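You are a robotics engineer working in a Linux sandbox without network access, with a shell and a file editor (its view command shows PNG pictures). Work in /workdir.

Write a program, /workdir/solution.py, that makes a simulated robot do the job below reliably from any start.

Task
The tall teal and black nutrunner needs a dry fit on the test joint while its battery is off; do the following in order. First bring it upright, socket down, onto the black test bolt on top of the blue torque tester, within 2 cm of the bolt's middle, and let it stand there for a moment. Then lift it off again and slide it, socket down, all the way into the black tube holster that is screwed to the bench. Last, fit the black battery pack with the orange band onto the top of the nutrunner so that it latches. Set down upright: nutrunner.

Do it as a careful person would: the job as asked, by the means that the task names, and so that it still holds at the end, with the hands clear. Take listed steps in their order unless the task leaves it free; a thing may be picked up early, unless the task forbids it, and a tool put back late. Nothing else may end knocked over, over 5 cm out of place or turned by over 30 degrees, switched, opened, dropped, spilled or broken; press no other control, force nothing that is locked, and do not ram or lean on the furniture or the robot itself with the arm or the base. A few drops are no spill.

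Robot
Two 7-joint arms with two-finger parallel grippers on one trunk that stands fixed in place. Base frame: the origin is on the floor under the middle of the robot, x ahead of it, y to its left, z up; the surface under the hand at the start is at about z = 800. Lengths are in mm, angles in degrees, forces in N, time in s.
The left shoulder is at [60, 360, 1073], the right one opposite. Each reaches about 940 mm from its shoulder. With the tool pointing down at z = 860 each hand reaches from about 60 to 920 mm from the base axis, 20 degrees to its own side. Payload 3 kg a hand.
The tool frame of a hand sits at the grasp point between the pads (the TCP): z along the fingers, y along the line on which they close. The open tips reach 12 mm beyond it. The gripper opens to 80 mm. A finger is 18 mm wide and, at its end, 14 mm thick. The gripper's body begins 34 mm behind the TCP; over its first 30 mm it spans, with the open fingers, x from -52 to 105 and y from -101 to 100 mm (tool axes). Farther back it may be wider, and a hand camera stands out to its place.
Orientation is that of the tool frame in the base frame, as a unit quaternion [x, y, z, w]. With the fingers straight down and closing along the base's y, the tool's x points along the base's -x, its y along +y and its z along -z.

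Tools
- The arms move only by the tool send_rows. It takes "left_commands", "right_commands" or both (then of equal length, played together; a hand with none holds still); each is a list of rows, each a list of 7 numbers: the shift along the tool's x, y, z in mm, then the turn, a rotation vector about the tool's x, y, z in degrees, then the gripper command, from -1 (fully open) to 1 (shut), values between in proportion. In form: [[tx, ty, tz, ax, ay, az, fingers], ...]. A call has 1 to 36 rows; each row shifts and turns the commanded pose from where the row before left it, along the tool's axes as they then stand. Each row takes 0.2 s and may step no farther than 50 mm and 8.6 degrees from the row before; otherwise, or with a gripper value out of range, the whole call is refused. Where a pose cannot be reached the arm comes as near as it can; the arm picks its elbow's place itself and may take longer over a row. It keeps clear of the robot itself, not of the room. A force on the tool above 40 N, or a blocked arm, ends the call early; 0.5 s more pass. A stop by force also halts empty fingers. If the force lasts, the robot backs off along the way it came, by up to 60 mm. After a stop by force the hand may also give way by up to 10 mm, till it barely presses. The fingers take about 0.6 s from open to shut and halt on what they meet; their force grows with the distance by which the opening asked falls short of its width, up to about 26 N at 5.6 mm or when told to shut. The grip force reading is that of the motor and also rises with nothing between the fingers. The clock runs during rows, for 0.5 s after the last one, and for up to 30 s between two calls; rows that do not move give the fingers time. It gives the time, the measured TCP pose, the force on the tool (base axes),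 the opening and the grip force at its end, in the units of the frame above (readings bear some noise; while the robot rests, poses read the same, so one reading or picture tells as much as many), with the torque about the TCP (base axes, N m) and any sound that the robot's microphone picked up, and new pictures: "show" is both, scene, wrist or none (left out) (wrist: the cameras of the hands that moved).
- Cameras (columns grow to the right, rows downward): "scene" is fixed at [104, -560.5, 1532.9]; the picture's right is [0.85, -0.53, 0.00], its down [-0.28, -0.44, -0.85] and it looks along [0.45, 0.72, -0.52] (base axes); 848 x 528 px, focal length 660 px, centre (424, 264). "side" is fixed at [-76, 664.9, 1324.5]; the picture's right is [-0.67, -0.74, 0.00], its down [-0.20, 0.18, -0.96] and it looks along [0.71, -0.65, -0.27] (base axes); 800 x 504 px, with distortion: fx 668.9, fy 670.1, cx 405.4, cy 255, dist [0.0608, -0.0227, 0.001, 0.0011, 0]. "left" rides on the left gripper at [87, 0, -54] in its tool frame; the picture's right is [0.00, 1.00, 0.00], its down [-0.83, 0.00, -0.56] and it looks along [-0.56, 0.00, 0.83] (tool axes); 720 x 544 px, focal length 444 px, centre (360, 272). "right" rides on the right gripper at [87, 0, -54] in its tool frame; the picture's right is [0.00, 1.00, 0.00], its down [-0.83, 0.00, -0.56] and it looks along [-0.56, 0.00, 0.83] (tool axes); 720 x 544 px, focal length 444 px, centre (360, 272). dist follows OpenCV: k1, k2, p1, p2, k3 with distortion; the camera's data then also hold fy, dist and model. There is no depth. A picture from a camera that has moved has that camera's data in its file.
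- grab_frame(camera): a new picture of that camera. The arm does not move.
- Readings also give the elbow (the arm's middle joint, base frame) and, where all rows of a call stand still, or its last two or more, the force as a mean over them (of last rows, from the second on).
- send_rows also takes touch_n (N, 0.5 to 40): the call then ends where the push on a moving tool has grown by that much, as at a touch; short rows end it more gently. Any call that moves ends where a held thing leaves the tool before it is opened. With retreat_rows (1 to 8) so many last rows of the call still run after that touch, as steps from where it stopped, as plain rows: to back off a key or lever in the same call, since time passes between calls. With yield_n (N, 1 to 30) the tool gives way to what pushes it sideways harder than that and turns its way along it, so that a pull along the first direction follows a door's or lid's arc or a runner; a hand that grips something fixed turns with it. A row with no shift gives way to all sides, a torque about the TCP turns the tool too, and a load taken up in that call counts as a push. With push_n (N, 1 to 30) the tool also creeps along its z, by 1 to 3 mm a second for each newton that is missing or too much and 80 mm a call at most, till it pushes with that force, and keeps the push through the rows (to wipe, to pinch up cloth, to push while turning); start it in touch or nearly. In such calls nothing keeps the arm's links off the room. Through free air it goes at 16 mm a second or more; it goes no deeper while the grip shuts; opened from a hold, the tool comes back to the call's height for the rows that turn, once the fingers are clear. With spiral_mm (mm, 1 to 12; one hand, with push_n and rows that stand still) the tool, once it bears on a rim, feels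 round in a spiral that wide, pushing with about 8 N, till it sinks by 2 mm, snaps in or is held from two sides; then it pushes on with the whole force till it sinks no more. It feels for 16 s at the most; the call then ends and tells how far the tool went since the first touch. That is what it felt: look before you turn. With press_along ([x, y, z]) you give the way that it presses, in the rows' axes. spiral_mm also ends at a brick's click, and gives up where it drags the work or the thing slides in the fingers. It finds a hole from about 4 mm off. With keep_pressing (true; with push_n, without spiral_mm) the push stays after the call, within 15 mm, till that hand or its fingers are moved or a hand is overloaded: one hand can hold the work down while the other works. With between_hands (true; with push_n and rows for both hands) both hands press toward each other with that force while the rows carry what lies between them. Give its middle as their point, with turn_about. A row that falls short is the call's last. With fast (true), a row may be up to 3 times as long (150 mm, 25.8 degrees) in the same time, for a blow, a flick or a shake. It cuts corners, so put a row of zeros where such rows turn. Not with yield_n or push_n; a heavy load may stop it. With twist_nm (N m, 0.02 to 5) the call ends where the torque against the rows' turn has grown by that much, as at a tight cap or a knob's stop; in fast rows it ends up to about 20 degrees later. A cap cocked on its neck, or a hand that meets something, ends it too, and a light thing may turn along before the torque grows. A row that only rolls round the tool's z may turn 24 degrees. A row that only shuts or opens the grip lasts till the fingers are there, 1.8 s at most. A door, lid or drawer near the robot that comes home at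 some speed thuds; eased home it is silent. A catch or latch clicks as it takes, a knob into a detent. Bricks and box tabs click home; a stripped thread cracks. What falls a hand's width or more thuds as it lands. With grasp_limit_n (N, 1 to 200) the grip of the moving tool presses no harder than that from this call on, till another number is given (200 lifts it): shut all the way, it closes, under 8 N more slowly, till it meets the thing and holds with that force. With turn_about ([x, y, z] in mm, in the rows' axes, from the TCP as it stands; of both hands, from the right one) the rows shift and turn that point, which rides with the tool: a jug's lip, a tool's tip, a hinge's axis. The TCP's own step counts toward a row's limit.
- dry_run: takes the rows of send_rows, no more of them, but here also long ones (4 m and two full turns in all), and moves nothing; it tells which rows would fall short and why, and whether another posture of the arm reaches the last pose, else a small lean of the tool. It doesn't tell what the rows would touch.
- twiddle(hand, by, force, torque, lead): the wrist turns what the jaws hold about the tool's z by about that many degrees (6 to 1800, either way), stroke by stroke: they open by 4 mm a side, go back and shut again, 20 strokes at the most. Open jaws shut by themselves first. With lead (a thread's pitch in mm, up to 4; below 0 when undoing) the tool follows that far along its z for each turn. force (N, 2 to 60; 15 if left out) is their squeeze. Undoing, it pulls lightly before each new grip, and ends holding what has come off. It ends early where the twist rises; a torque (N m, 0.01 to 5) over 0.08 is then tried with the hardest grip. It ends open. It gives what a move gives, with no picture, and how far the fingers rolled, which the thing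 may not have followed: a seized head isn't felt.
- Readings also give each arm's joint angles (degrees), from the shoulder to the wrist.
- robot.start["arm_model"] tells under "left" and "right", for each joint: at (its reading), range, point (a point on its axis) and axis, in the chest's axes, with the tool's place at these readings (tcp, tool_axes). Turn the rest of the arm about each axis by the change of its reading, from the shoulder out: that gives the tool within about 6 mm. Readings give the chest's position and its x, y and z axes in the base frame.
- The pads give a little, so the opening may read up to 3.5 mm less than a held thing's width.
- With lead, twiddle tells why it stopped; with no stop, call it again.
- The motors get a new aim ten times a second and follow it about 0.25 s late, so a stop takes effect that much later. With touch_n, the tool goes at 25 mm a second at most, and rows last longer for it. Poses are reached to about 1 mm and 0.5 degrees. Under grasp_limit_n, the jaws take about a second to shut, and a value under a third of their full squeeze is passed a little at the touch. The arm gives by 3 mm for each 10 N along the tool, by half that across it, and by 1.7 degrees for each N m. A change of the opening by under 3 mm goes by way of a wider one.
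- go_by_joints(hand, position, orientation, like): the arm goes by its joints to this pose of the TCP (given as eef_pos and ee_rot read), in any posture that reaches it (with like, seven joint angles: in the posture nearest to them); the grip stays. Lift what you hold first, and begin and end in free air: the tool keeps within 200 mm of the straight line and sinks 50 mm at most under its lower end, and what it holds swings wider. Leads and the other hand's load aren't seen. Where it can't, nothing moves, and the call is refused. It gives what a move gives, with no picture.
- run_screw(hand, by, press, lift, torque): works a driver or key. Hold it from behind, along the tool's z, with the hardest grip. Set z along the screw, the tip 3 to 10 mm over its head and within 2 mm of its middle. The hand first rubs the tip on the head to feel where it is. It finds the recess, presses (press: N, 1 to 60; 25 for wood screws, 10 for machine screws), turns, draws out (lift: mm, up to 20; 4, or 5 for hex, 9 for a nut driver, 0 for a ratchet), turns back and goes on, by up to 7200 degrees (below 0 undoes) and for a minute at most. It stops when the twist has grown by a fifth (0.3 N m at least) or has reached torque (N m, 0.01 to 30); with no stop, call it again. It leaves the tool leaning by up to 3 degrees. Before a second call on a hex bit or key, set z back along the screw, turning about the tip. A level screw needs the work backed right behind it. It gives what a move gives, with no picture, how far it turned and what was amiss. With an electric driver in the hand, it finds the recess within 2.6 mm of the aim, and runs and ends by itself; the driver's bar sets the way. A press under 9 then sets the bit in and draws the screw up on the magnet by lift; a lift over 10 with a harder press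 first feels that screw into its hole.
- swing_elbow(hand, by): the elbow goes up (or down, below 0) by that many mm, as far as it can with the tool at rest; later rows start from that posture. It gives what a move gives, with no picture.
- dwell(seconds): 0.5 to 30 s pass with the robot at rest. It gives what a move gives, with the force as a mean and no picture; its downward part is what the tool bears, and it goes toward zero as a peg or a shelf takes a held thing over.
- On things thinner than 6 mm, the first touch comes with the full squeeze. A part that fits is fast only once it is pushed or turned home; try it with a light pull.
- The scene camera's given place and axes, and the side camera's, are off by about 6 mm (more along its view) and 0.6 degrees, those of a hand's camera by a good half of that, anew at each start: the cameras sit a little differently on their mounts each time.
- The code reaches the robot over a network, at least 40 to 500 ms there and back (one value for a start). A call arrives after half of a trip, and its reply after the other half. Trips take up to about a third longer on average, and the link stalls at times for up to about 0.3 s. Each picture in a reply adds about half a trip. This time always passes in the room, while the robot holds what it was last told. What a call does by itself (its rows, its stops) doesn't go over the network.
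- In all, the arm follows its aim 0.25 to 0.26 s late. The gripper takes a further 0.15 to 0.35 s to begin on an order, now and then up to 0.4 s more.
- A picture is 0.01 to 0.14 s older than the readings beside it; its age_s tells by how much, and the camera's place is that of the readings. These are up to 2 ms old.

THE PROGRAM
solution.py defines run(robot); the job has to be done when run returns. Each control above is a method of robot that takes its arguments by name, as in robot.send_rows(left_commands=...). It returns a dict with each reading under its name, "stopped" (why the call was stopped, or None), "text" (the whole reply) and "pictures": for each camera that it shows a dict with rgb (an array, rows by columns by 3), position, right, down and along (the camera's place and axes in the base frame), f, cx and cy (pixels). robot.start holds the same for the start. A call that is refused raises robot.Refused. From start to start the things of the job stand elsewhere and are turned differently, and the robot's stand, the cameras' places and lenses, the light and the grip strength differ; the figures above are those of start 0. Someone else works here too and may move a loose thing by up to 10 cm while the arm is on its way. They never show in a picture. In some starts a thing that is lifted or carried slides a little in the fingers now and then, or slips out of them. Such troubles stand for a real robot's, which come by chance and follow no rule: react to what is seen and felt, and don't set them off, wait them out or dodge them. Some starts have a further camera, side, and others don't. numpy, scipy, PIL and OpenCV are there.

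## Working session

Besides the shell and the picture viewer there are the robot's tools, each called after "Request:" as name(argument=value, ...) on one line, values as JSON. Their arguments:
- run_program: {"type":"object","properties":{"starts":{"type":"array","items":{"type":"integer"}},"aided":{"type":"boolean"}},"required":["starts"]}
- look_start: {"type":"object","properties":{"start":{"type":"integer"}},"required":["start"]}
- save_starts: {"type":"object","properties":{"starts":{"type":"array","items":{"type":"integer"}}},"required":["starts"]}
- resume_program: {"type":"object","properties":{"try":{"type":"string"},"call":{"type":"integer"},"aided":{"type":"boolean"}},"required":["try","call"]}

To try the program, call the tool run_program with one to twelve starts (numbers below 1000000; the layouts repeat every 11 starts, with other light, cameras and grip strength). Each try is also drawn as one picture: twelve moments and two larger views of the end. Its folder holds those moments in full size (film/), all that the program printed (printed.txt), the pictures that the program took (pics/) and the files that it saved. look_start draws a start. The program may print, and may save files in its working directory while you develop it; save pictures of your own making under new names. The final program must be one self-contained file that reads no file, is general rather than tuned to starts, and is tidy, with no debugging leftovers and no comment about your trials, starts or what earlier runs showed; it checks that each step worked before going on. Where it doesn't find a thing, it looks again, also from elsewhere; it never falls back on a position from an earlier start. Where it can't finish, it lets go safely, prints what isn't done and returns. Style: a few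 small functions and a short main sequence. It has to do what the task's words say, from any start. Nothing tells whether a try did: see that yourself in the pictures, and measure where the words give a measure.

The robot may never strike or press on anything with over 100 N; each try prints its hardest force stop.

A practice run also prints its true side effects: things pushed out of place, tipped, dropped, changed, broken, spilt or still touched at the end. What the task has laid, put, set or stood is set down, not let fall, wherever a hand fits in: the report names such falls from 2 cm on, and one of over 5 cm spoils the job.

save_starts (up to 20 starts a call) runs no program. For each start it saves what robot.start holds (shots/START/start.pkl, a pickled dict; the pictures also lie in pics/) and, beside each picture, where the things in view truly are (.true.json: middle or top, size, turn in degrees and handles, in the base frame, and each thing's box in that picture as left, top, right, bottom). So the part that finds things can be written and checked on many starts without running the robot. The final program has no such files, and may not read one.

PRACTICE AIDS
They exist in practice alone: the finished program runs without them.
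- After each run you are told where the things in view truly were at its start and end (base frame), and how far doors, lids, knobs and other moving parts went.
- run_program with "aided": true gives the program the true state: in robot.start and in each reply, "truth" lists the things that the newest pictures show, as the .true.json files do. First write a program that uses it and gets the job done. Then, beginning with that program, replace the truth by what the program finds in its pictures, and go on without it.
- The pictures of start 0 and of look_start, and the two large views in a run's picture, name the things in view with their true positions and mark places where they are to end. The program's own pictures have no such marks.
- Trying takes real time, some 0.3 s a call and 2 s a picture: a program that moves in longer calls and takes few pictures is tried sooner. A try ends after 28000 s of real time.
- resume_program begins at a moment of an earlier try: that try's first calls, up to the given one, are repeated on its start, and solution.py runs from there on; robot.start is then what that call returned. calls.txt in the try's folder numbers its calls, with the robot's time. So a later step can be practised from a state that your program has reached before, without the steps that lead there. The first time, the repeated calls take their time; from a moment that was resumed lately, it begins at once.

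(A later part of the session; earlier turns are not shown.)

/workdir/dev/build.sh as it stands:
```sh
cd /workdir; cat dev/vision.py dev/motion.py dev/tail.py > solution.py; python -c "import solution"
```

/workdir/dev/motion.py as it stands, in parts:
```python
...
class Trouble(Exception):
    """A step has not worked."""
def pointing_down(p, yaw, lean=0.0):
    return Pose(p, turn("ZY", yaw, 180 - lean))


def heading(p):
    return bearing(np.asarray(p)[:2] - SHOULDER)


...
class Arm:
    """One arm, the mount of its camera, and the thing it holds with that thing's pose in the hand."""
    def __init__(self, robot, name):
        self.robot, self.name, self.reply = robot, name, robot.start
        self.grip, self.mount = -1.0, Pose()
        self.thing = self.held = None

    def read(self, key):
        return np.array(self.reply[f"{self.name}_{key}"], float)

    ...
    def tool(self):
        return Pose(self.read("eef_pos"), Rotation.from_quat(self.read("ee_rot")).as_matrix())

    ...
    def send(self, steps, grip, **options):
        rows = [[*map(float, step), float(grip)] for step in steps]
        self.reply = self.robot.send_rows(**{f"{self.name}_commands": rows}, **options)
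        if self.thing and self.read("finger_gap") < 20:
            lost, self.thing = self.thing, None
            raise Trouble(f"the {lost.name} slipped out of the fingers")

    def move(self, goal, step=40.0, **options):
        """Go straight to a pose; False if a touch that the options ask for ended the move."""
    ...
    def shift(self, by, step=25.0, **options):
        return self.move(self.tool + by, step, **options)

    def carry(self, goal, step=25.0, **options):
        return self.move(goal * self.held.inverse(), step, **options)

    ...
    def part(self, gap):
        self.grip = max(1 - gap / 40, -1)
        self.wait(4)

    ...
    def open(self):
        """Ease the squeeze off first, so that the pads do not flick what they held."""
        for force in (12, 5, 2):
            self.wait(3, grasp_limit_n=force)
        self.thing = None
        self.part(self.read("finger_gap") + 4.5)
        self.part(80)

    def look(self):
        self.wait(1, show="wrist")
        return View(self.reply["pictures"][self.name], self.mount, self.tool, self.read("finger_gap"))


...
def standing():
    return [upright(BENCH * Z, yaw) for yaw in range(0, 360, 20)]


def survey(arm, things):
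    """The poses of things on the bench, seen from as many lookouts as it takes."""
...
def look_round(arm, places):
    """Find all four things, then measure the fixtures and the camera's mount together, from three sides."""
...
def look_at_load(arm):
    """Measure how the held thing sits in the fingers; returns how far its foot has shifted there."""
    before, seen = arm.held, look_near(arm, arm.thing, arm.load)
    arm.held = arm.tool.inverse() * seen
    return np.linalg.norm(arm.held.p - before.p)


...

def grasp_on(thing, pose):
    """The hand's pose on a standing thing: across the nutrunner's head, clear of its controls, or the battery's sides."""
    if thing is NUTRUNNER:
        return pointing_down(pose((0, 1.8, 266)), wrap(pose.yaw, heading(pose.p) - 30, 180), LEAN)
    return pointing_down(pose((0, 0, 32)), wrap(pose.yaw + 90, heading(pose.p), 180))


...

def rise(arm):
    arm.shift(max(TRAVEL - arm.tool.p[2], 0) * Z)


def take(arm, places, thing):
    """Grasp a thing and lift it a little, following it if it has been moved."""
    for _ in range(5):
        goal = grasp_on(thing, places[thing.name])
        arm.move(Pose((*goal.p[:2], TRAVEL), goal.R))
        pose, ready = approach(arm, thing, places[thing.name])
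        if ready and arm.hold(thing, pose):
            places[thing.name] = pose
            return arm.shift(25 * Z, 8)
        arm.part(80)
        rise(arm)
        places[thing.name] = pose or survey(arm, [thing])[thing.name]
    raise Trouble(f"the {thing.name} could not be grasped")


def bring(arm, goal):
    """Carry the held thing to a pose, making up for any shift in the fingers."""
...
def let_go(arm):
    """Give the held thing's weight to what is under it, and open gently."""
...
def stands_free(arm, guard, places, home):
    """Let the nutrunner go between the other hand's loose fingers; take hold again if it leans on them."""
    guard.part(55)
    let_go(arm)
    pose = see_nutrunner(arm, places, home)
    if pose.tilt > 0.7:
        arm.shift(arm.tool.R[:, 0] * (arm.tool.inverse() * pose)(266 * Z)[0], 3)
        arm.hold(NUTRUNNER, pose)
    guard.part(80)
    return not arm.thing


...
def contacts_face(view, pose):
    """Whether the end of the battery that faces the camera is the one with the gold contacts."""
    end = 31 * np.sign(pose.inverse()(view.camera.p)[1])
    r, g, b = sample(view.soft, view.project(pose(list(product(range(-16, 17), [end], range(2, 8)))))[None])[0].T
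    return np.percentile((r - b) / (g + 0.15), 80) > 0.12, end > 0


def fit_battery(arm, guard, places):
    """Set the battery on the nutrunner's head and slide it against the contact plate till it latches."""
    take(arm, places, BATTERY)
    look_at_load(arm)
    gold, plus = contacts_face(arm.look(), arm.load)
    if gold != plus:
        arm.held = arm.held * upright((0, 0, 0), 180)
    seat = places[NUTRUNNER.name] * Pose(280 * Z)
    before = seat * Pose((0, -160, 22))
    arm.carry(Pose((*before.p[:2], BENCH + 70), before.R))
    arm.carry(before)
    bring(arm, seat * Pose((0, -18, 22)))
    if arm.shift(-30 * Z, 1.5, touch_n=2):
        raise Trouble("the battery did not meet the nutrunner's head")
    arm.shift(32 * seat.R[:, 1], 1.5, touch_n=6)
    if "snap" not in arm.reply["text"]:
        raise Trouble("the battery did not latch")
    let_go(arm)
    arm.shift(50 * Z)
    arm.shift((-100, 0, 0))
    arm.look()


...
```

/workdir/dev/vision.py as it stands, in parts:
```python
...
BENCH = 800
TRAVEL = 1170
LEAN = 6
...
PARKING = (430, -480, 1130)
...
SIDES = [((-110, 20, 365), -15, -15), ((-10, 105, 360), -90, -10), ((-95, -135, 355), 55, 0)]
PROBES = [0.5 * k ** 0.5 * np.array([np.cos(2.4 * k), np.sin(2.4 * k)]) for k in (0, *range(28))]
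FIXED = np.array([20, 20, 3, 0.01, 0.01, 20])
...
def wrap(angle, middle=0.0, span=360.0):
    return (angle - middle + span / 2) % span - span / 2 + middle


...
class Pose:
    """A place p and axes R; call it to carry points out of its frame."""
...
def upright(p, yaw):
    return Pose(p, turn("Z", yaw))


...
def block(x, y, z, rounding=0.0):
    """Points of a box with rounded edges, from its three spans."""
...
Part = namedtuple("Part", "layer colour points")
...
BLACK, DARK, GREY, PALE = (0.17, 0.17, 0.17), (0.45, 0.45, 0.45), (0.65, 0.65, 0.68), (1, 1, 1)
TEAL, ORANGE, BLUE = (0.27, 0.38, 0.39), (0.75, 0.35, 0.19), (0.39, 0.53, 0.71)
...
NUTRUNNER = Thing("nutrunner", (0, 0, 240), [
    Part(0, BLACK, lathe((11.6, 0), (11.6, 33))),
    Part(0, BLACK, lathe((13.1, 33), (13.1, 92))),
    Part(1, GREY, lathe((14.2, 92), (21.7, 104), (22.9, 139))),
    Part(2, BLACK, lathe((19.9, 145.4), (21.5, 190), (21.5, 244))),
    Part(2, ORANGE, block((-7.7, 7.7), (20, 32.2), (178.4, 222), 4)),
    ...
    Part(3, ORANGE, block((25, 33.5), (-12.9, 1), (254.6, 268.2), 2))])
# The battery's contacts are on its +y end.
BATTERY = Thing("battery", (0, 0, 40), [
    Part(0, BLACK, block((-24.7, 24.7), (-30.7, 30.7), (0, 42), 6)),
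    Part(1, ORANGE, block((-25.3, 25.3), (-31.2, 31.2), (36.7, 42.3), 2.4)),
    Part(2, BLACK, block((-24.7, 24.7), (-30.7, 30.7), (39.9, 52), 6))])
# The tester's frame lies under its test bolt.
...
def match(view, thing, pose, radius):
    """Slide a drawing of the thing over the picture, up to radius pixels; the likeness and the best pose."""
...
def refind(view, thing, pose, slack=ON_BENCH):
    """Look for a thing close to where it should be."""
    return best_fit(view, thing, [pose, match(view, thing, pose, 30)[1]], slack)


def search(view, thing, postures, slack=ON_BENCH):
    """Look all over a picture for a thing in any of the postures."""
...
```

```bash
cd /workdir; python - <<'E'
import re
p='dev/vision.py'; s=open(p).read()
s=s.replace('''    Part(0, BLACK, block((-24.7, 24.7), (-30.7, 30.7), (0, 42), 6)),
    Part(1, ORANGE, block((-25.3, 25.3), (-31.2, 31.2), (36.7, 42.3), 2.4)),
    Part(2, BLACK, block((-24.7, 24.7), (-30.7, 30.7), (39.9, 52), 6))])''','''    Part(0, BLACK, CASE.clip(max=(50, 50, 38.5))),
    Part(1, ORANGE, block((-25.4, 25.4), (-31.4, 31.4), (36.5, 42.5), 2.4)),
    Part(2, BLACK, CASE.clip(min=(-50, -50, 41.7)))])''')
s=s.replace('''# The battery's contacts are on its +y end.
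''','''# The battery's contacts are on its +y end.
CASE = block((-24.9, 24.9), (-30.9, 30.9), (0, 52), 6)
''')
s=s.replace("PROBES = [0.5 * k ** 0.5 * np.array([np.cos(2.4 * k), np.sin(2.4 * k)]) for k in (0, *range(28))]","PROBES = [0.4 * k ** 0.5 * np.array([np.cos(2.4 * k), np.sin(2.4 * k)]) for k in (0, *range(36))]")
open(p,'w').write(s)
p='dev/motion.py'; s=open(p).read()
s=s.replace('''        self.thing = self.held = None

''','''        self.thing = self.held = None
        self.snapped = False

''')
s=s.replace('''        if self.thing and self.read("finger_gap") < 20:''','''        self.snapped |= "heard: snap" in self.reply["text"]
        if self.thing and self.read("finger_gap") < 20:''')
a=s.index('def grasp_on'); b=s.index('def rise')
s=s[:a]+'''def grasp_on(thing, pose, yaw):
    """The hand's pose nearest to a yaw: across the nutrunner's head, clear of its controls, or the battery's sides."""
    if thing is NUTRUNNER:
        return pointing_down(pose((0, 1, 260)), wrap(pose.yaw, yaw, 180), LEAN)
    return pointing_down(pose((0, 0, 28)), wrap(pose.yaw + 90, yaw, 180))


def approach(arm, thing, pose):
    """Come down round a thing in stages; its pose, and whether it stayed put till the fingers were round it."""
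    for height in (120, 55, 0):
        goal = grasp_on(thing, pose, arm.tool.yaw)
        if height:
            arm.move(Pose(np.minimum(goal.p + height * Z, (np.inf, np.inf, TRAVEL)), goal.R))
        elif not arm.move(goal, 6, touch_n=3):
            return pose, False
        view = arm.look()
        seen = refind(view, thing, pose)
        if not seen or np.linalg.norm(seen.p - pose.p) > 3 + height / 10:
            return seen or search(view, thing, standing()), False
        pose = seen
    return pose, True


'''+s[b:]
s=s.replace('''        goal = grasp_on(thing, places[thing.name])
''','''        goal = grasp_on(thing, places[thing.name], heading(places[thing.name].p) - 20)
''')
a=s.index('def fit_battery')
s=s[:a]+'''def latch(arm, seat):
    """Set the battery on the head and slide it against the contact plate till it snaps in."""
    arm.snapped = False
    for side in (0, 0, 1.5, -1.5):
        bring(arm, seat * Pose((side, -16, 22)))
        if arm.shift(-30 * Z, 1.5, touch_n=2):
            raise Trouble("the battery did not meet the nutrunner's head")
        for push in (30 * seat.R[:, 1], -6 * Z):
            arm.shift(push, 1.5, touch_n=5)
            if arm.snapped:
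                return
        arm.shift(seat.R @ (0, -8, 8), 3)
    raise Trouble("the battery did not latch")


def fit_battery(arm, guard, places):
    """Latch the battery onto the nutrunner's head."""
    take(arm, places, BATTERY)
    look_at_load(arm)
    gold, plus = contacts_face(arm.look(), arm.load)
    if gold != plus:
        arm.held = arm.held * upright((0, 0, 0), 180)
    seat = places[NUTRUNNER.name] * Pose(280 * Z)
    before = seat * Pose((0, -160, 22))
    arm.carry(Pose((*before.p[:2], BENCH + 70), before.R))
    arm.carry(before)
    latch(arm, seat)
    let_go(arm)
    arm.shift(50 * Z)
    arm.shift((-100, 0, 0))
    arm.look()


def run(robot):
    arm, guard, places = Arm(robot, "left"), Arm(robot, "right"), {}
    print(list(robot.start))
    guard.move(pointing_down(PARKING, 0))
    look_round(arm, places)
    for step in (dry_fit, holster, fit_battery):
        for k in range(3):
            try:
                step(arm, guard, places)
                break
            except Trouble as e:
                print('Again', e)
                if arm.thing or k == 2: raise
                arm.part(80); rise(arm)
                places.update(survey(arm, [BATTERY if step is fit_battery else NUTRUNNER]))
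'''
s=s.replace("(266 * Z)","(260 * Z)")
open(p,'w').write(s)
E
sh dev/build.sh
cat > dev/summ.py <<'E'
import sys,glob,re
import numpy as np
for d in sorted(glob.glob(f'/workdir/runs/{sys.argv[1]}*'),key=lambda d:int(d.split('start')[1])):
    L=open(d+'/printed.txt').read().split('\n'); T=[l.split()[1] for l in L if l.startswith('t ')]
    print('==',d.split('/')[-1],[l.strip() for l in L if l.strip()][-1][:150],'t',T[-1:],' probes',' '.join(l.split('probe')[1].strip(' []').split()[-1] for l in L if ' probe ' in l))
    last=None; look=''
    for l in L:
        if 'LOOK' in l: look=' '.join(l.split()[1:5])
        if '/hold/' in l: last=None
        if 'heard' in l and 'snap' not in l or 'left the tool' in l or 'reach' in l or 'blocked' in l or l.startswith(('Trouble','Not done','Again')): print('   ',re.sub(r' F \[.*gap',' gap',l)[:220])
        m=re.match(r'\s+near ([\d.]+) (\d+) .*tilt ([\d.]+) \[(.*)\]',l)
        if m:
            h=np.array(m[4].split(),float); load='look_at_load' in look
            if float(m[1])<.68 or float(m[3])>2 or load and (last is not None and np.linalg.norm(h-last)>2.5 or h[2]>262 or 31<h[2]<100): print('   ',look,l.strip())
            last=h if load else None
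        m=re.match(r'\s+fit \D+ ([\d.]+) ([-\d.]+)',l)
        if m and (float(m[1])<.68 or float(m[2])<.62): print('   ',look,l.strip())
E
```

```text
(no output)
```

Request:
run_program(starts=[0,1,3,6,7,8,9,10], aided=true)

```text
start 0: the program ran to its end; ended at 316 s after 125 calls; force stops 0; side effects: none; picture: runs/027_start0/film.png
truly, at the start (base frame, mm): cordless nutrunner middle [418.0, 140.0, 940.0], turned -103.0 degrees; torque tester middle [680.0, 75.0, 826.0], turned -90.0 degrees; tool holster top [720.0, 220.0, 812.0], turned -90.0 degrees; direction switch middle [405.0, 113.0, 1062.0], slid to 0.0 (shut 0.0, open 12.0); nutrunner trigger middle [444.0, 134.0, 1000.0], slid to -0.0 (shut 0.0, open 6.0); pallet switch middle [675.0, 405.0, 882.0], turned to 0.0 degrees (shut 0.0, open 90.0)
truly, at the end (base frame, mm): cordless nutrunner middle [721.0, 219.0, 956.0], turned -102.0 degrees; torque tester middle [680.0, 75.0, 826.0], turned -90.0 degrees; tool holster top [720.0, 220.0, 812.0], turned -90.0 degrees; battery pack middle [723.0, 218.0, 1122.0], turned -102.0 degrees; direction switch middle [711.0, 191.0, 1078.0], slid to 0.5 (shut 0.0, open 12.0); nutrunner trigger middle [748.0, 213.0, 1015.0], slid to -0.0 (shut 0.0, open 6.0); pallet switch middle [675.0, 405.0, 882.0], turned to 0.0 degrees (shut 0.0, open 90.0); test bolt middle [700.0, 75.0, 856.0], turned to 0.0 degrees (shut 0.0, open 790.0); emergency stop button middle [770.0, 390.0, 898.0], slid to 0.0 (shut 0.0, open 8.0); left nest clamp middle [705.0, -320.0, 882.0], turned to 0.0 degrees (shut 0.0, open 100.0); slide switch middle [675.0, 495.0, 882.0], turned to 0.0 degrees (shut 0.0, open 90.0); scanner trigger middle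 [815.0, 52.0, 834.0], slid to -0.0 (shut 0.0, open 4.0); seat pan middle [729.0, -560.0, 843.0], turned -90.0 degrees; reset button middle [765.0, 495.0, 876.0], slid to -0.0 (shut 0.0, open 4.0); flange bolt middle [645.0, -45.0, 826.0], turned -90.0 degrees; flange bolt middle [680.0, -45.0, 826.0], turned -21.0 degrees
truly, parts that move: direction switch slides from 0 (shut) to 12 (open) mm: 0 at the start, 0 to 0.5 on the way, 0.5 at the end; nutrunner trigger slides from 0 (shut) to 6 (open) mm: -0 at the start, -0 to -0 on the way, -0 at the end; pallet switch turns from 0 (shut) to 90 (open) degrees: 0 at the start, 0 to 0 on the way, 0 at the end; left nest clamp turns from 0 (shut) to 100 (open) degrees: 0 at the start, 0 to 0 on the way, 0 at the end; test bolt turns from 0 (shut) to 790 (open) degrees: 0 at the start, 0 to 0 on the way, 0 at the end; emergency stop button slides from 0 (shut) to 8 (open) mm: 0 at the start, 0 to 0 on the way, 0 at the end; scanner trigger slides from 0 (shut) to 4 (open) mm: -0 at the start, -0 to -0 on the way, -0 at the end; slide switch turns from 0 (shut) to 90 (open) degrees: 0 at the start, 0 to 0 on the way, 0 at the end
                                                                                                                                                                                                                                                                                                                                                                                                                                                                                                                                                                                                                                                                                                                                                                                                                                                                                                                                                                                                                                                                                                                                                                                                                                                   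                                                                                                                                                                                                                                                                                                                                                                                                                                                                                                                                                                                                                                                                                                                                                                                                                                                                                                                                                                                                                                                                                                                                                                                                                                                                                                                                        RETURNED

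start 1: the program ran to its end; ended at 513 s after 237 calls; force stops 0; side effects: nutrunner is still touched; picture: runs/027_start1/film.png
truly, at the start (base frame, mm): cordless nutrunner middle [606.0, 155.0, 940.0], turned -34.0 degrees; torque tester middle [680.0, 125.0, 826.0], turned -90.0 degrees; tool holster top [720.0, 270.0, 812.0], turned -90.0 degrees; direction switch middle [627.0, 134.0, 1062.0], slid to 0.0 (shut 0.0, open 12.0); nutrunner trigger middle [621.0, 177.0, 1000.0], slid to -0.0 (shut 0.0, open 6.0)
truly, at the end (base frame, mm): cordless nutrunner middle [721.0, 268.0, 1004.0], turned -98.0 degrees; torque tester middle [680.0, 125.0, 826.0], turned -90.0 degrees; tool holster top [720.0, 270.0, 812.0], turned -90.0 degrees; direction switch middle [710.0, 238.0, 1126.0], slid to -0.0 (shut 0.0, open 12.0); nutrunner trigger middle [747.0, 263.0, 1064.0], slid to -0.0 (shut 0.0, open 6.0); emergency stop button middle [770.0, 440.0, 898.0], slid to 0.0 (shut 0.0, open 8.0); test bolt middle [700.0, 125.0, 856.0], turned to 0.0 degrees (shut 0.0, open 790.0); pallet switch middle [675.0, 455.0, 882.0], turned to 0.0 degrees (shut 0.0, open 90.0); scanner trigger middle [815.0, 102.0, 834.0], slid to -0.0 (shut 0.0, open 4.0); slide switch middle [675.0, 545.0, 882.0], turned to 0.0 degrees (shut 0.0, open 90.0); barcode scanner middle [803.0, 94.0, 821.0], turned -90.0 degrees; reset button middle [765.0, 545.0, 876.0], slid to -0.0 (shut 0.0, open 4.0); flange bolt middle [715.0, 5.0, 826.0], turned 48.0 degrees; flange bolt middle [680.0, 5.0, 826.0], turned -21.0 degrees; flange bolt middle [645.0, 5.0, 826.0], turned -90.0 degrees; left nest clamp middle [705.0, -270.0, 882.0], turned to 0.0 degrees (shut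 0.0, open 100.0)
truly, parts that move: direction switch slides from 0 (shut) to 12 (open) mm: 0 at the start, 0 to 0.1 on the way, -0 at the end; nutrunner trigger slides from 0 (shut) to 6 (open) mm: -0 at the start, -0 to -0 on the way, -0 at the end; left nest clamp turns from 0 (shut) to 100 (open) degrees: 0 at the start, 0 to 0 on the way, 0 at the end; test bolt turns from 0 (shut) to 790 (open) degrees: 0 at the start, 0 to 0 on the way, 0 at the end; pallet switch turns from 0 (shut) to 90 (open) degrees: 0 at the start, 0 to 0 on the way, 0 at the end; emergency stop button slides from 0 (shut) to 8 (open) mm: 0 at the start, 0 to 0 on the way, 0 at the end; scanner trigger slides from 0 (shut) to 4 (open) mm: -0 at the start, -0 to -0 on the way, -0 at the end; slide switch turns from 0 (shut) to 90 (open) degrees: 0 at the start, 0 to 0 on the way, 0 at the end
                                                                                                                                                                                                                                                                                                                                                                                                                                                                                                                                                                                                                                                                                                                                                                                                                                                                                                                                                                                                                                                                                                                                                                                                                                                                                                                                                                                                                                                                                                                                                                       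                                                                                                                                                                                                                                                                                                                                                                                                                                                                                                                                                                                                                                                                                                                                                                                                                                                                                                                                                                 CRASH Trouble('the nutrunner keeps sliding in the fingers')

start 3: the program ran to its end; ended at 87 s after 28 calls; force stops 0; side effects: none; picture: runs/027_start3/film.png
truly, at the start (base frame, mm): cordless nutrunner middle [489.0, 30.0, 940.0], turned 113.0 degrees; torque tester middle [730.0, 75.0, 826.0], turned -90.0 degrees; tool holster top [770.0, 220.0, 812.0], turned -90.0 degrees; direction switch middle [483.0, 59.0, 1062.0], slid to 0.0 (shut 0.0, open 12.0); nutrunner trigger middle [464.0, 19.0, 1000.0], slid to -0.0 (shut 0.0, open 6.0); pallet switch middle [725.0, 405.0, 882.0], turned to 0.0 degrees (shut 0.0, open 90.0); slide switch middle [725.0, 495.0, 882.0], turned to 0.0 degrees (shut 0.0, open 90.0); emergency stop button middle [820.0, 390.0, 898.0], slid to 0.0 (shut 0.0, open 8.0)
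truly, at the end (base frame, mm): cordless nutrunner middle [482.0, -26.0, 825.0], turned -123.0 degrees; torque tester middle [730.0, 75.0, 826.0], turned -90.0 degrees; tool holster top [770.0, 220.0, 812.0], turned -90.0 degrees; left nest clamp middle [755.0, -319.0, 882.0], turned to 0.0 degrees (shut 0.0, open 100.0)
truly, parts that move: direction switch slides from 0 (shut) to 12 (open) mm: 0 at the start, 0 to 9.4 on the way, 9.4 at the end; nutrunner trigger slides from 0 (shut) to 6 (open) mm: -0 at the start, -0 to 4.9 on the way, 4.9 at the end; pallet switch turns from 0 (shut) to 90 (open) degrees: 0 at the start, 0 to 0 on the way, 0 at the end; slide switch turns from 0 (shut) to 90 (open) degrees: 0 at the start, 0 to 0 on the way, 0 at the end; emergency stop button slides from 0 (shut) to 8 (open) mm: 0 at the start, 0 to 0 on the way, 0 at the end; left nest clamp turns from 0 (shut) to 100 (open) degrees: 0 at the start, 0 to 0 on the way, 0 at the end; test bolt turns from 0 (shut) to 790 (open) degrees: 0 at the start, 0 to 0 on the way, 0 at the end; scanner trigger slides from 0 (shut) to 4 (open) mm: -0 at the start, -0 to -0 on the way, -0 at the end
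                                                                                                                                                                                                                                                                                                                                                                                                                                                                                                                                                                                                                                                                                                                                                                                                                                                                                                                                                                                                                                                                                                                                                                                                                                                                                                                                                                                                                                                                                                                                                                                                                                                                                                                                                                                                                                                                                                                                                                                                                                                                                                                                                                                                                                                                                                                                                                                                                                                                                                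                                                         CRASH Trouble('not to be seen: nutrunner')

start 6: the program ran to its end; ended at 90 s after 27 calls; force stops 0; side effects: none; picture: runs/027_start6/film.png
truly, at the start (base frame, mm): cordless nutrunner middle [490.0, -26.0, 940.0], turned 139.0 degrees; torque tester middle [680.0, 25.0, 826.0], turned -90.0 degrees; tool holster top [720.0, 170.0, 812.0], turned -90.0 degrees; direction switch middle [471.0, -2.0, 1062.0], slid to 0.0 (shut 0.0, open 12.0); nutrunner trigger middle [472.0, -47.0, 1000.0], slid to -0.0 (shut 0.0, open 6.0); pallet switch middle [675.0, 355.0, 882.0], turned to 0.0 degrees (shut 0.0, open 90.0); test bolt middle [700.0, 25.0, 856.0], turned to 0.0 degrees (shut 0.0, open 790.0)
truly, at the end (base frame, mm): cordless nutrunner middle [471.0, -21.0, 824.0], turned 158.0 degrees; torque tester middle [680.0, 25.0, 826.0], turned -90.0 degrees; tool holster top [720.0, 170.0, 812.0], turned -90.0 degrees; left nest clamp middle [705.0, -370.0, 882.0], turned to 0.0 degrees (shut 0.0, open 100.0); battery pack middle [480.0, -200.0, 826.0], turned -90.0 degrees; alignment pin middle [645.0, -300.0, 827.0], turned -70.0 degrees; alignment pin middle [645.0, -265.0, 827.0], turned -90.0 degrees; seat pan middle [729.0, -610.0, 843.0], turned -90.0 degrees
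truly, parts that move: direction switch slides from 0 (shut) to 12 (open) mm: 0 at the start, 0 to 0 on the way, -0 at the end; nutrunner trigger slides from 0 (shut) to 6 (open) mm: -0 at the start, -0 to -0 on the way, -0 at the end; pallet switch turns from 0 (shut) to 90 (open) degrees: 0 at the start, 0 to 0 on the way, 0 at the end; test bolt turns from 0 (shut) to 790 (open) degrees: 0 at the start, 0 to 0 on the way, 0 at the end; left nest clamp turns from 0 (shut) to 100 (open) degrees: 0 at the start, 0 to 0 on the way, 0 at the end; emergency stop button slides from 0 (shut) to 8 (open) mm: 0 at the start, 0 to 0 on the way, 0 at the end; scanner trigger slides from 0 (shut) to 4 (open) mm: -0 at the start, -0 to -0 on the way, -0 at the end; slide switch turns from 0 (shut) to 90 (open) degrees: 0 at the start, 0 to 0 on the way, 0 at the end
                                                                                                                                                                                                                                                                                                                                                                                                                                                                                                                                                                                                                                                                                                                                                                                                                                                                                                                                                                                                                                                                                                                                                                                                                                                                                                                                                                                                                                                                                                                                                                                           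                                                                                                                                                                                                                                                                                                                                                                                                                                                                                                                                                                                                                                                                                                                                                                                                                                                                                                                                                              CRASH Trouble('not to be seen: nutrunner')

start 7: the program ran to its end; ended at 352 s after 154 calls; force stops 0; side effects: none; picture: runs/027_start7/film.png
truly, at the start (base frame, mm): cordless nutrunner middle [444.0, 192.0, 940.0], turned -100.0 degrees; torque tester middle [680.0, 75.0, 826.0], turned -90.0 degrees; tool holster top [720.0, 220.0, 812.0], turned -90.0 degrees; direction switch middle [433.0, 164.0, 1062.0], slid to 0.0 (shut 0.0, open 12.0); nutrunner trigger middle [471.0, 187.0, 1000.0], slid to -0.0 (shut 0.0, open 6.0); battery pack middle [480.0, -150.0, 826.0], turned -90.0 degrees; flange bolt middle [645.0, -45.0, 826.0], turned -90.0 degrees; flange bolt middle [645.0, -90.0, 826.0], turned -67.0 degrees; flange bolt middle [645.0, -135.0, 826.0], turned -44.0 degrees; flange bolt middle [680.0, -45.0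, 826.0], turned -21.0 degrees; flange bolt middle [680.0, -90.0, 826.0], turned 2.0 degrees; test bolt middle [700.0, 75.0, 856.0], turned to 0.0 degrees (shut 0.0, open 790.0); flange bolt middle [680.0, -135.0, 826.0], turned 25.0 degrees; bolt tray middle [680.0, -90.0, 818.0], turned -90.0 degrees
truly, at the end (base frame, mm): cordless nutrunner middle [721.0, 219.0, 956.0], turned -101.0 degrees; torque tester middle [680.0, 75.0, 826.0], turned -90.0 degrees; tool holster top [720.0, 220.0, 812.0], turned -90.0 degrees; battery pack middle [723.0, 217.0, 1122.0], turned -102.0 degrees; direction switch middle [711.0, 190.0, 1078.0], slid to 0.0 (shut 0.0, open 12.0); nutrunner trigger middle [748.0, 213.0, 1016.0], slid to -0.0 (shut 0.0, open 6.0); pallet switch middle [675.0, 405.0, 882.0], turned to 0.0 degrees (shut 0.0, open 90.0); test bolt middle [700.0, 75.0, 856.0], turned to -0.0 degrees (shut 0.0, open 790.0); emergency stop button middle [770.0, 390.0, 898.0], slid to 0.0 (shut 0.0, open 8.0); left nest clamp middle [705.0, -320.0, 882.0], turned to 0.0 degrees (shut 0.0, open 100.0); slide switch middle [675.0, 495.0, 882.0], turned to 0.0 degrees (shut 0.0, open 90.0); scanner trigger middle [815.0, 52.0, 834.0], slid to -0.0 (shut 0.0, open 4.0); flange bolt middle [645.0, -45.0, 826.0], turned -90.0 degrees; reset button middle [765.0, 495.0, 876.0], slid to -0.0 (shut 0.0, open 4.0); seat pan middle [729.0, -560.0, 843.0], turned -90.0 degrees; flange bolt middle [680.0, -45.0, 826.0], turned -21.0 degrees
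truly, parts that move: direction switch slides from 0 (shut) to 12 (open) mm: 0 at the start, 0 to 0 on the way, 0 at the end; nutrunner trigger slides from 0 (shut) to 6 (open) mm: -0 at the start, -0 to -0 on the way, -0 at the end; test bolt turns from 0 (shut) to 790 (open) degrees: 0 at the start, 0 to 0 on the way, -0 at the end; left nest clamp turns from 0 (shut) to 100 (open) degrees: 0 at the start, 0 to 0 on the way, 0 at the end; pallet switch turns from 0 (shut) to 90 (open) degrees: 0 at the start, 0 to 0 on the way, 0 at the end; emergency stop button slides from 0 (shut) to 8 (open) mm: 0 at the start, 0 to 0 on the way, 0 at the end; scanner trigger slides from 0 (shut) to 4 (open) mm: -0 at the start, -0 to -0 on the way, -0 at the end; slide switch turns from 0 (shut) to 90 (open) degrees: 0 at the start, 0 to 0 on the way, 0 at the end
                                                                                                                                                                                                                                                                                                                                                                                                                                                                                                                                                                                                                                                                                                                                                                                                                                                                                                                                                                                                                                                                                                                                                                                                                                                                                                                                                                                                                                                                                                                                                                                           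                                                                                                                                                                                                                                                                                                                                                                                                                                                                                                                                                                                                                                                                                                                                                                                                                                                                                                                                                                                                RETURNED

start 8: the program ran to its end; ended at 320 s after 140 calls; force stops 0; side effects: none; picture: runs/027_start8/film.png
truly, at the start (base frame, mm): cordless nutrunner middle [450.0, -23.0, 940.0], turned 119.0 degrees; torque tester middle [680.0, 75.0, 826.0], turned -90.0 degrees; tool holster top [720.0, 220.0, 812.0], turned -90.0 degrees; direction switch middle [441.0, 6.0, 1062.0], slid to 0.0 (shut 0.0, open 12.0); nutrunner trigger middle [426.0, -36.0, 1000.0], slid to -0.0 (shut 0.0, open 6.0); left nest clamp middle [705.0, -319.0, 882.0], turned to 0.0 degrees (shut 0.0, open 100.0); alignment pin middle [645.0, -250.0, 827.0], turned -70.0 degrees; alignment pin middle [645.0, -215.0, 827.0], turned -90.0 degrees; flange bolt middle [645.0, -135.0, 826.0], turned -44.0 degrees;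 flange bolt middle [680.0, -135.0, 826.0], turned 25.0 degrees; test bolt middle [700.0, 75.0, 856.0], turned to 0.0 degrees (shut 0.0, open 790.0); battery pack middle [480.0, -150.0, 826.0], turned -90.0 degrees; flange bolt middle [645.0, -90.0, 826.0], turned -67.0 degrees; pallet switch middle [675.0, 405.0, 882.0], turned to 0.0 degrees (shut 0.0, open 90.0); flange bolt middle [680.0, -90.0, 826.0], turned 2.0 degrees; flange bolt middle [715.0, -90.0, 826.0], turned 71.0 degrees
truly, at the end (base frame, mm): cordless nutrunner middle [721.0, 221.0, 956.0], turned -103.0 degrees; torque tester middle [680.0, 75.0, 826.0], turned -90.0 degrees; tool holster top [720.0, 220.0, 812.0], turned -90.0 degrees; battery pack middle [723.0, 222.0, 1122.0], turned -103.0 degrees; direction switch middle [710.0, 194.0, 1078.0], slid to 0.1 (shut 0.0, open 12.0); nutrunner trigger middle [748.0, 215.0, 1015.0], slid to -0.0 (shut 0.0, open 6.0); pallet switch middle [675.0, 405.0, 882.0], turned to 0.0 degrees (shut 0.0, open 90.0); emergency stop button middle [770.0, 390.0, 898.0], slid to 0.0 (shut 0.0, open 8.0); test bolt middle [700.0, 75.0, 856.0], turned to 0.0 degrees (shut 0.0, open 790.0); slide switch middle [675.0, 495.0, 882.0], turned to 0.0 degrees (shut 0.0, open 90.0); left nest clamp middle [705.0, -319.0, 882.0], turned to 0.0 degrees (shut 0.0, open 100.0); scanner trigger middle [815.0, 52.0, 834.0], slid to -0.0 (shut 0.0, open 4.0); reset button middle [765.0, 495.0, 876.0], slid to -0.0 (shut 0.0, open 4.0); seat pan middle [729.0, -560.0, 843.0], turned -90.0 degrees; flange bolt middle [645.0, -45.0, 826.0], turned -90.0 degrees; flange bolt middle [680.0, -45.0, 826.0], turned -21.0 degrees
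truly, parts that move: direction switch slides from 0 (shut) to 12 (open) mm: 0 at the start, 0 to 0.1 on the way, 0.1 at the end; nutrunner trigger slides from 0 (shut) to 6 (open) mm: -0 at the start, -0 to -0 on the way, -0 at the end; left nest clamp turns from 0 (shut) to 100 (open) degrees: 0 at the start, 0 to 0 on the way, 0 at the end; test bolt turns from 0 (shut) to 790 (open) degrees: 0 at the start, 0 to 0 on the way, 0 at the end; pallet switch turns from 0 (shut) to 90 (open) degrees: 0 at the start, 0 to 0 on the way, 0 at the end; emergency stop button slides from 0 (shut) to 8 (open) mm: 0 at the start, 0 to 0 on the way, 0 at the end; scanner trigger slides from 0 (shut) to 4 (open) mm: -0 at the start, -0 to -0 on the way, -0 at the end; reset button slides from 0 (shut) to 4 (open) mm: -0 at the start, -0 to -0 on the way, -0 at the end
                                                                                                                                                                                                                                                                                                                                                                                                                                                                                                                                                                                                                                                                                                                                                                                                                                                                                                                                                                                                                                                                                                                                                                                                                                                                                                                                                                                                                                                                                                                                                                                         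                                                                                                                                                                                                                                                                                                                                                                                                                                                                                                                                                                                                                                                                                                                                                                                                                                                                                                                                                                                                  RETURNED

start 9: the program ran to its end; ended at 274 s after 124 calls; force stops 0; side effects: none; picture: runs/027_start9/film.png
truly, at the start (base frame, mm): cordless nutrunner middle [543.0, 344.0, 940.0], turned -151.0 degrees; torque tester middle [730.0, 125.0, 826.0], turned -90.0 degrees; tool holster top [770.0, 270.0, 812.0], turned -90.0 degrees; direction switch middle [514.0, 335.0, 1062.0], slid to 0.0 (shut 0.0, open 12.0); nutrunner trigger middle [556.0, 320.0, 1000.0], slid to -0.0 (shut 0.0, open 6.0)
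truly, at the end (base frame, mm): cordless nutrunner middle [771.0, 271.0, 955.0], turned -97.0 degrees; torque tester middle [730.0, 125.0, 826.0], turned -90.0 degrees; tool holster top [770.0, 270.0, 812.0], turned -90.0 degrees; battery pack middle [774.0, 272.0, 1121.0], turned -97.0 degrees; direction switch middle [763.0, 243.0, 1077.0], slid to 0.0 (shut 0.0, open 12.0); nutrunner trigger middle [799.0, 267.0, 1014.0], slid to -0.0 (shut 0.0, open 6.0); pallet switch middle [725.0, 455.0, 882.0], turned to 0.0 degrees (shut 0.0, open 90.0); emergency stop button middle [820.0, 440.0, 898.0], slid to 0.0 (shut 0.0, open 8.0); test bolt middle [750.0, 125.0, 856.0], turned to 0.0 degrees (shut 0.0, open 790.0); slide switch middle [725.0, 545.0, 882.0], turned to 0.0 degrees (shut 0.0, open 90.0); scanner trigger middle [865.0, 102.0, 834.0], slid to -0.0 (shut 0.0, open 4.0); reset button middle [815.0, 545.0, 876.0], slid to -0.0 (shut 0.0, open 4.0); flange bolt middle [695.0, 5.0, 826.0], turned -90.0 degrees; flange bolt middle [730.0, 5.0, 826.0], turned -21.0 degrees; flange bolt middle [765.0, 5.0, 826.0], turned 48.0 degrees; barcode scanner middle [853.0, 94.0, 821.0], turned -90.0 degrees
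truly, parts that move: direction switch slides from 0 (shut) to 12 (open) mm: 0 at the start, 0 to 0 on the way, 0 at the end; nutrunner trigger slides from 0 (shut) to 6 (open) mm: -0 at the start, -0 to -0 on the way, -0 at the end; test bolt turns from 0 (shut) to 790 (open) degrees: 0 at the start, 0 to 0 on the way, 0 at the end; pallet switch turns from 0 (shut) to 90 (open) degrees: 0 at the start, 0 to 0 on the way, 0 at the end; emergency stop button slides from 0 (shut) to 8 (open) mm: 0 at the start, 0 to 0 on the way, 0 at the end; scanner trigger slides from 0 (shut) to 4 (open) mm: -0 at the start, -0 to -0 on the way, -0 at the end; slide switch turns from 0 (shut) to 90 (open) degrees: 0 at the start, 0 to 0 on the way, 0 at the end; reset button slides from 0 (shut) to 4 (open) mm: -0 at the start, -0 to -0 on the way, -0 at the end
                                                                                                                                                                                                                                                                                                                                                                                                                                                                                                                                                                                                                                                                                                                                                                                                                                                                                                                                                                                                                                                                                                                                                                                                                                                                                                                                                                                                                                                                                                                                                                                                 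                                                                                                                                                                                                                                                                                                                                                                                                                                                                                                                                                                                                                                                                                                                                                                                                                                                                                                                                                                                          RETURNED

start 10: the program ran to its end; ended at 40 s after 7 calls; force stops 0; side effects: none; picture: runs/027_start10/film.png
truly, at the start (base frame, mm): cordless nutrunner middle [586.0, 94.0, 940.0], turned -107.0 degrees; torque tester middle [680.0, 75.0, 826.0], turned -90.0 degrees; tool holster top [720.0, 220.0, 812.0], turned -90.0 degrees; direction switch middle [572.0, 67.0, 1062.0], slid to 0.0 (shut 0.0, open 12.0); nutrunner trigger middle [612.0, 86.0, 1000.0], slid to -0.0 (shut 0.0, open 6.0); flange bolt middle [645.0, -135.0, 826.0], turned -44.0 degrees; battery pack middle [480.0, -150.0, 826.0], turned -90.0 degrees; flange bolt middle [645.0, -90.0, 826.0], turned -67.0 degrees; left nest clamp middle [705.0, -320.0, 882.0], turned to 0.0 degrees (shut 0.0, open 100.0)
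truly, at the end (base frame, mm): cordless nutrunner middle [586.0, 94.0, 940.0], turned -107.0 degrees; torque tester middle [680.0, 75.0, 826.0], turned -90.0 degrees; tool holster top [720.0, 220.0, 812.0], turned -90.0 degrees; direction switch middle [572.0, 67.0, 1062.0], slid to 0.0 (shut 0.0, open 12.0); nutrunner trigger middle [612.0, 86.0, 1000.0], slid to -0.0 (shut 0.0, open 6.0); left nest clamp middle [705.0, -320.0, 882.0], turned to 0.0 degrees (shut 0.0, open 100.0); seat pan middle [729.0, -560.0, 843.0], turned -90.0 degrees; alignment pin middle [645.0, -250.0, 827.0], turned -70.0 degrees
truly, parts that move: direction switch slides from 0 (shut) to 12 (open) mm: 0 at the start, 0 to 0 on the way, 0 at the end; nutrunner trigger slides from 0 (shut) to 6 (open) mm: -0 at the start, -0 to -0 on the way, -0 at the end; left nest clamp turns from 0 (shut) to 100 (open) degrees: 0 at the start, 0 to 0 on the way, 0 at the end
                                                                                                                                                                                                                                                                                                                                                                                                                                                                                                                                                                                                                                                                                                                                                                                                                                                                                                                                                                                                                                                                                                                                                                                                                                                                                                                                                                                                                                                                                             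                                                                                                                                                                                                                                                                                                                                                                                                                                                                                                                                                                                                                                                                                                                                                                                                                                                                                                                                                                                                                                                        CRASH Trouble('not to be seen: torque tester')
```

```bash
cd /workdir; python dev/summ.py 027 | cut -c1-200; grep -B12 -A3 "left the tool" runs/027_start3/printed.txt | cut -c1-220;  grep -B6 -A1 "left the tool" runs/027_start6/printed.txt | cut -c1-220
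```

```text
== 027_start0 RETURNED t ['314.9']  probes 0.2 43.4 1.8
    5 t 51.4 dry_fit/take/approach fit nutrunner 0.60 0.70 [418.2 139.9 800.2] yaw -105.5 tilt 0.0
    5 t 51.4 dry_fit/take/approach fit nutrunner 0.50 0.67 [418.2 139.9 800.2] yaw 73.8 tilt 0.0
    7 t 78.2 dry_fit/take/approach fit nutrunner 0.60 0.74 [418.1 140.1 800.3] yaw -104.7 tilt 0.0
== 027_start1 CRASH Trouble('the nutrunner keeps sliding in the fingers') t ['511.7']  probes 0.3 77.7 43.7 43.7 44. 44. 43.5 43.9 43.7 43.8 43.9 43.8 44.2 43.7 44.3 44.2 43.8 44.3 44.1 43.5 44.3 43.7
    0 t 7.5 look_round/survey fit torque tester 0.27 0.41 [716.7 438.4 800. ] yaw -83.9 tilt 0.0
    0 t 7.5 look_round/survey fit nutrunner 0.57 0.68 [803.  380.5 800. ] yaw -80.9 tilt 0.0
    37 t 315.5 holster/lower_into/bring/look_at_load/look_near near 0.80 1 [718.2 269.5 864.3] yaw -98.0 tilt 0.4 [ 34.5  -2.9 258.7]
    41 t 338.6 holster/lower_into/bring/look_at_load/look_near near 0.77 1 [720.5 270.2 862.4] yaw -98.0 tilt 0.2 [ 39.6  -1.  258.4]
    71 t 512.6 holster/lower_into/bring/look_at_load/look_near near 0.76 5 [720.4 269.9 863.3] yaw -97.5 tilt 0.9 [ 49.6  -2.1 259.4]
    Again the nutrunner keeps sliding in the fingers
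== 027_start3 CRASH Trouble('not to be seen: nutrunner') t ['86.3']  probes 
    t 62.8 dry_fit/rise/shift/move [ 488.2   30.  1169.3] yaw -66 gap 0.0 20.6 STOP ['heard: click', 'stopped in row 9 (left hand): the held thing left the tool; the commanded pose is now the measured
    Again the nutrunner slipped out of the fingers
    8 t 71.9 survey fit nutrunner 0.27 0.67 [819.5 323.1 800. ] yaw -84.8 tilt 0.0
    9 t 79.2 survey fit nutrunner 0.10 0.65 [828.6 130.3 800. ] yaw -100.3 tilt 0.0
    10 t 87.1 survey fit nutrunner 0.04 0.68 [683.3 -32.3 800. ] yaw -160.0 tilt 0.0
== 027_start6 CRASH Trouble('not to be seen: nutrunner') t ['89.0']  probes 
    Again the nutrunner slipped out of the fingers
    8 t 73.7 survey fit nutrunner 0.29 0.68 [713.9 377.1 800. ] yaw -78.8 tilt 0.0
    9 t 81.7 survey fit nutrunner 0.20 0.62 [ 327.  -308.1  800. ] yaw 86.5 tilt 0.0
    10 t 90.0 survey fit nutrunner 0.16 0.63 [319.1 547.6 800. ] yaw -71.1 tilt 0.0
== 027_start7 RETURNED t ['351.3']  probes 5.6 -0.1 78. 43.8 44.3 44.4 44.1 44. 44.1 44.3 2.6
== 027_start8 RETURNED t ['319.2']  probes -0.7 42. 0.7
    0 t 7.1 look_round/survey fit battery 0.33 0.86 [166.  415.4 800. ] yaw -6.6 tilt 0.0
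    t 241.4 fit_battery/carry/move [561.8 257.5 896.9] yaw -13 gap 0.1 33.4 STOP ['stopped in row 23 (left hand): the held thing left the tool; the commanded pose is now the measured one']
    Again the battery slipped out of the fingers
== 027_start9 RETURNED t ['273.6']  probes 5.9 6.3 0.1 1.
== 027_start10 CRASH Trouble('not to be seen: torque tester') t ['38.8']  probes 
    0 t 7.3 look_round/survey fit torque tester 0.16 0.38 [916.7 397.3 800. ] yaw 0.7 tilt 0.0
    0 t 7.3 look_round/survey fit nutrunner 0.40 0.69 [666.1 -81.  800. ] yaw -139.0 tilt 0.0
    1 t 27.2 look_round/survey fit torque tester 0.30 0.42 [701.6  40.5 800. ] yaw -91.1 tilt 0.0
    2 t 39.6 look_round/survey fit torque tester 0.14 0.27 [608.5 676.3 800. ] yaw -90.1 tilt 0.0
t 44.9 dry_fit/take/move [ 486.8   29.3 1170. ] yaw -66 F [-0.3  0.1 -0.2] M [-0.01, 0.01, 0.01] gap 80.1 0.0  
t 47.2 dry_fit/take/approach/move [ 488.    27.8 1169.8] yaw -66 F [ 0.   0.  -0.1] M [0.04, 0.0, 0.02] gap 80.1 0.0  
   LOOK 5 t 48.0 dry_fit/take/approach | cor [489.0, 30.0, 940.0] 113.0 0 | bat [530.0, -150.0, 826.0] -90.0 0
      fit nutrunner 0.81 0.76 [488.9  30.2 800.5] yaw 113.3 tilt 0.0
t 50.5 dry_fit/take/approach/move [ 487.1   29.5 1114.9] yaw -67 F [ 0.1 -0.1 -0.2] M [0.0, -0.01, 0.01] gap 80.1 0.1  
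   LOOK 6 t 51.3 dry_fit/take/approach | cor [489.0, 30.0, 940.0] 113.0 0 | bat [530.0, -150.0, 826.0] -90.0 0
      fit nutrunner 0.88 0.85 [488.6  30.4 800.8] yaw 113.4 tilt 0.0
t 55.3 dry_fit/take/approach/move [ 487.9   29.8 1061.4] yaw -66 F [-0.2 -0.1 -0.2] M [0.0, -0.01, -0.03] gap 80.1 0.1  
   LOOK 7 t 56.1 dry_fit/take/approach | cor [489.0, 30.0, 940.0] 113.0 0 | bat [530.0, -150.0, 826.0] -90.0 0
      fit nutrunner 0.92 0.83 [488.9  30.2 800.9] yaw 112.9 tilt 0.0
t 58.2 dry_fit/take/hold/wait [ 488.    29.9 1061.5] yaw -66 F [0.1 0.2 0.2] M [-0.04, -0.01, 0.01] gap 61.8 30.3  
t 60.6 dry_fit/take/shift/move [ 488.5   29.4 1086.9] yaw -66 F [ 0.1  0.  -8.3] M [0.03, 0.01, 0.0] gap 61.8 29.9  
t 62.8 dry_fit/rise/shift/move [ 488.2   30.  1169.3] yaw -66 F [ 0.1 -0.2  1.1] M [-0.01, -0.03, -0.02] gap 0.0 20.6 STOP ['heard: click', 'stopped in row 9 (left hand): the held thing left the tool; the commanded pose 
Again the nutrunner slipped out of the fingers
t 64.8 part/wait [ 488.2   29.9 1169.3] yaw -66 F [0.1 0.1 0. ] M [-0.01, -0.03, 0.03] gap 79.5 0.0  
t 67.1 rise/shift/move [ 488.1   29.9 1170.1] yaw -66 F [ 0.2 -0.1  0. ] M [-0.01, 0.02, 0.0] gap 79.5 0.2  
```

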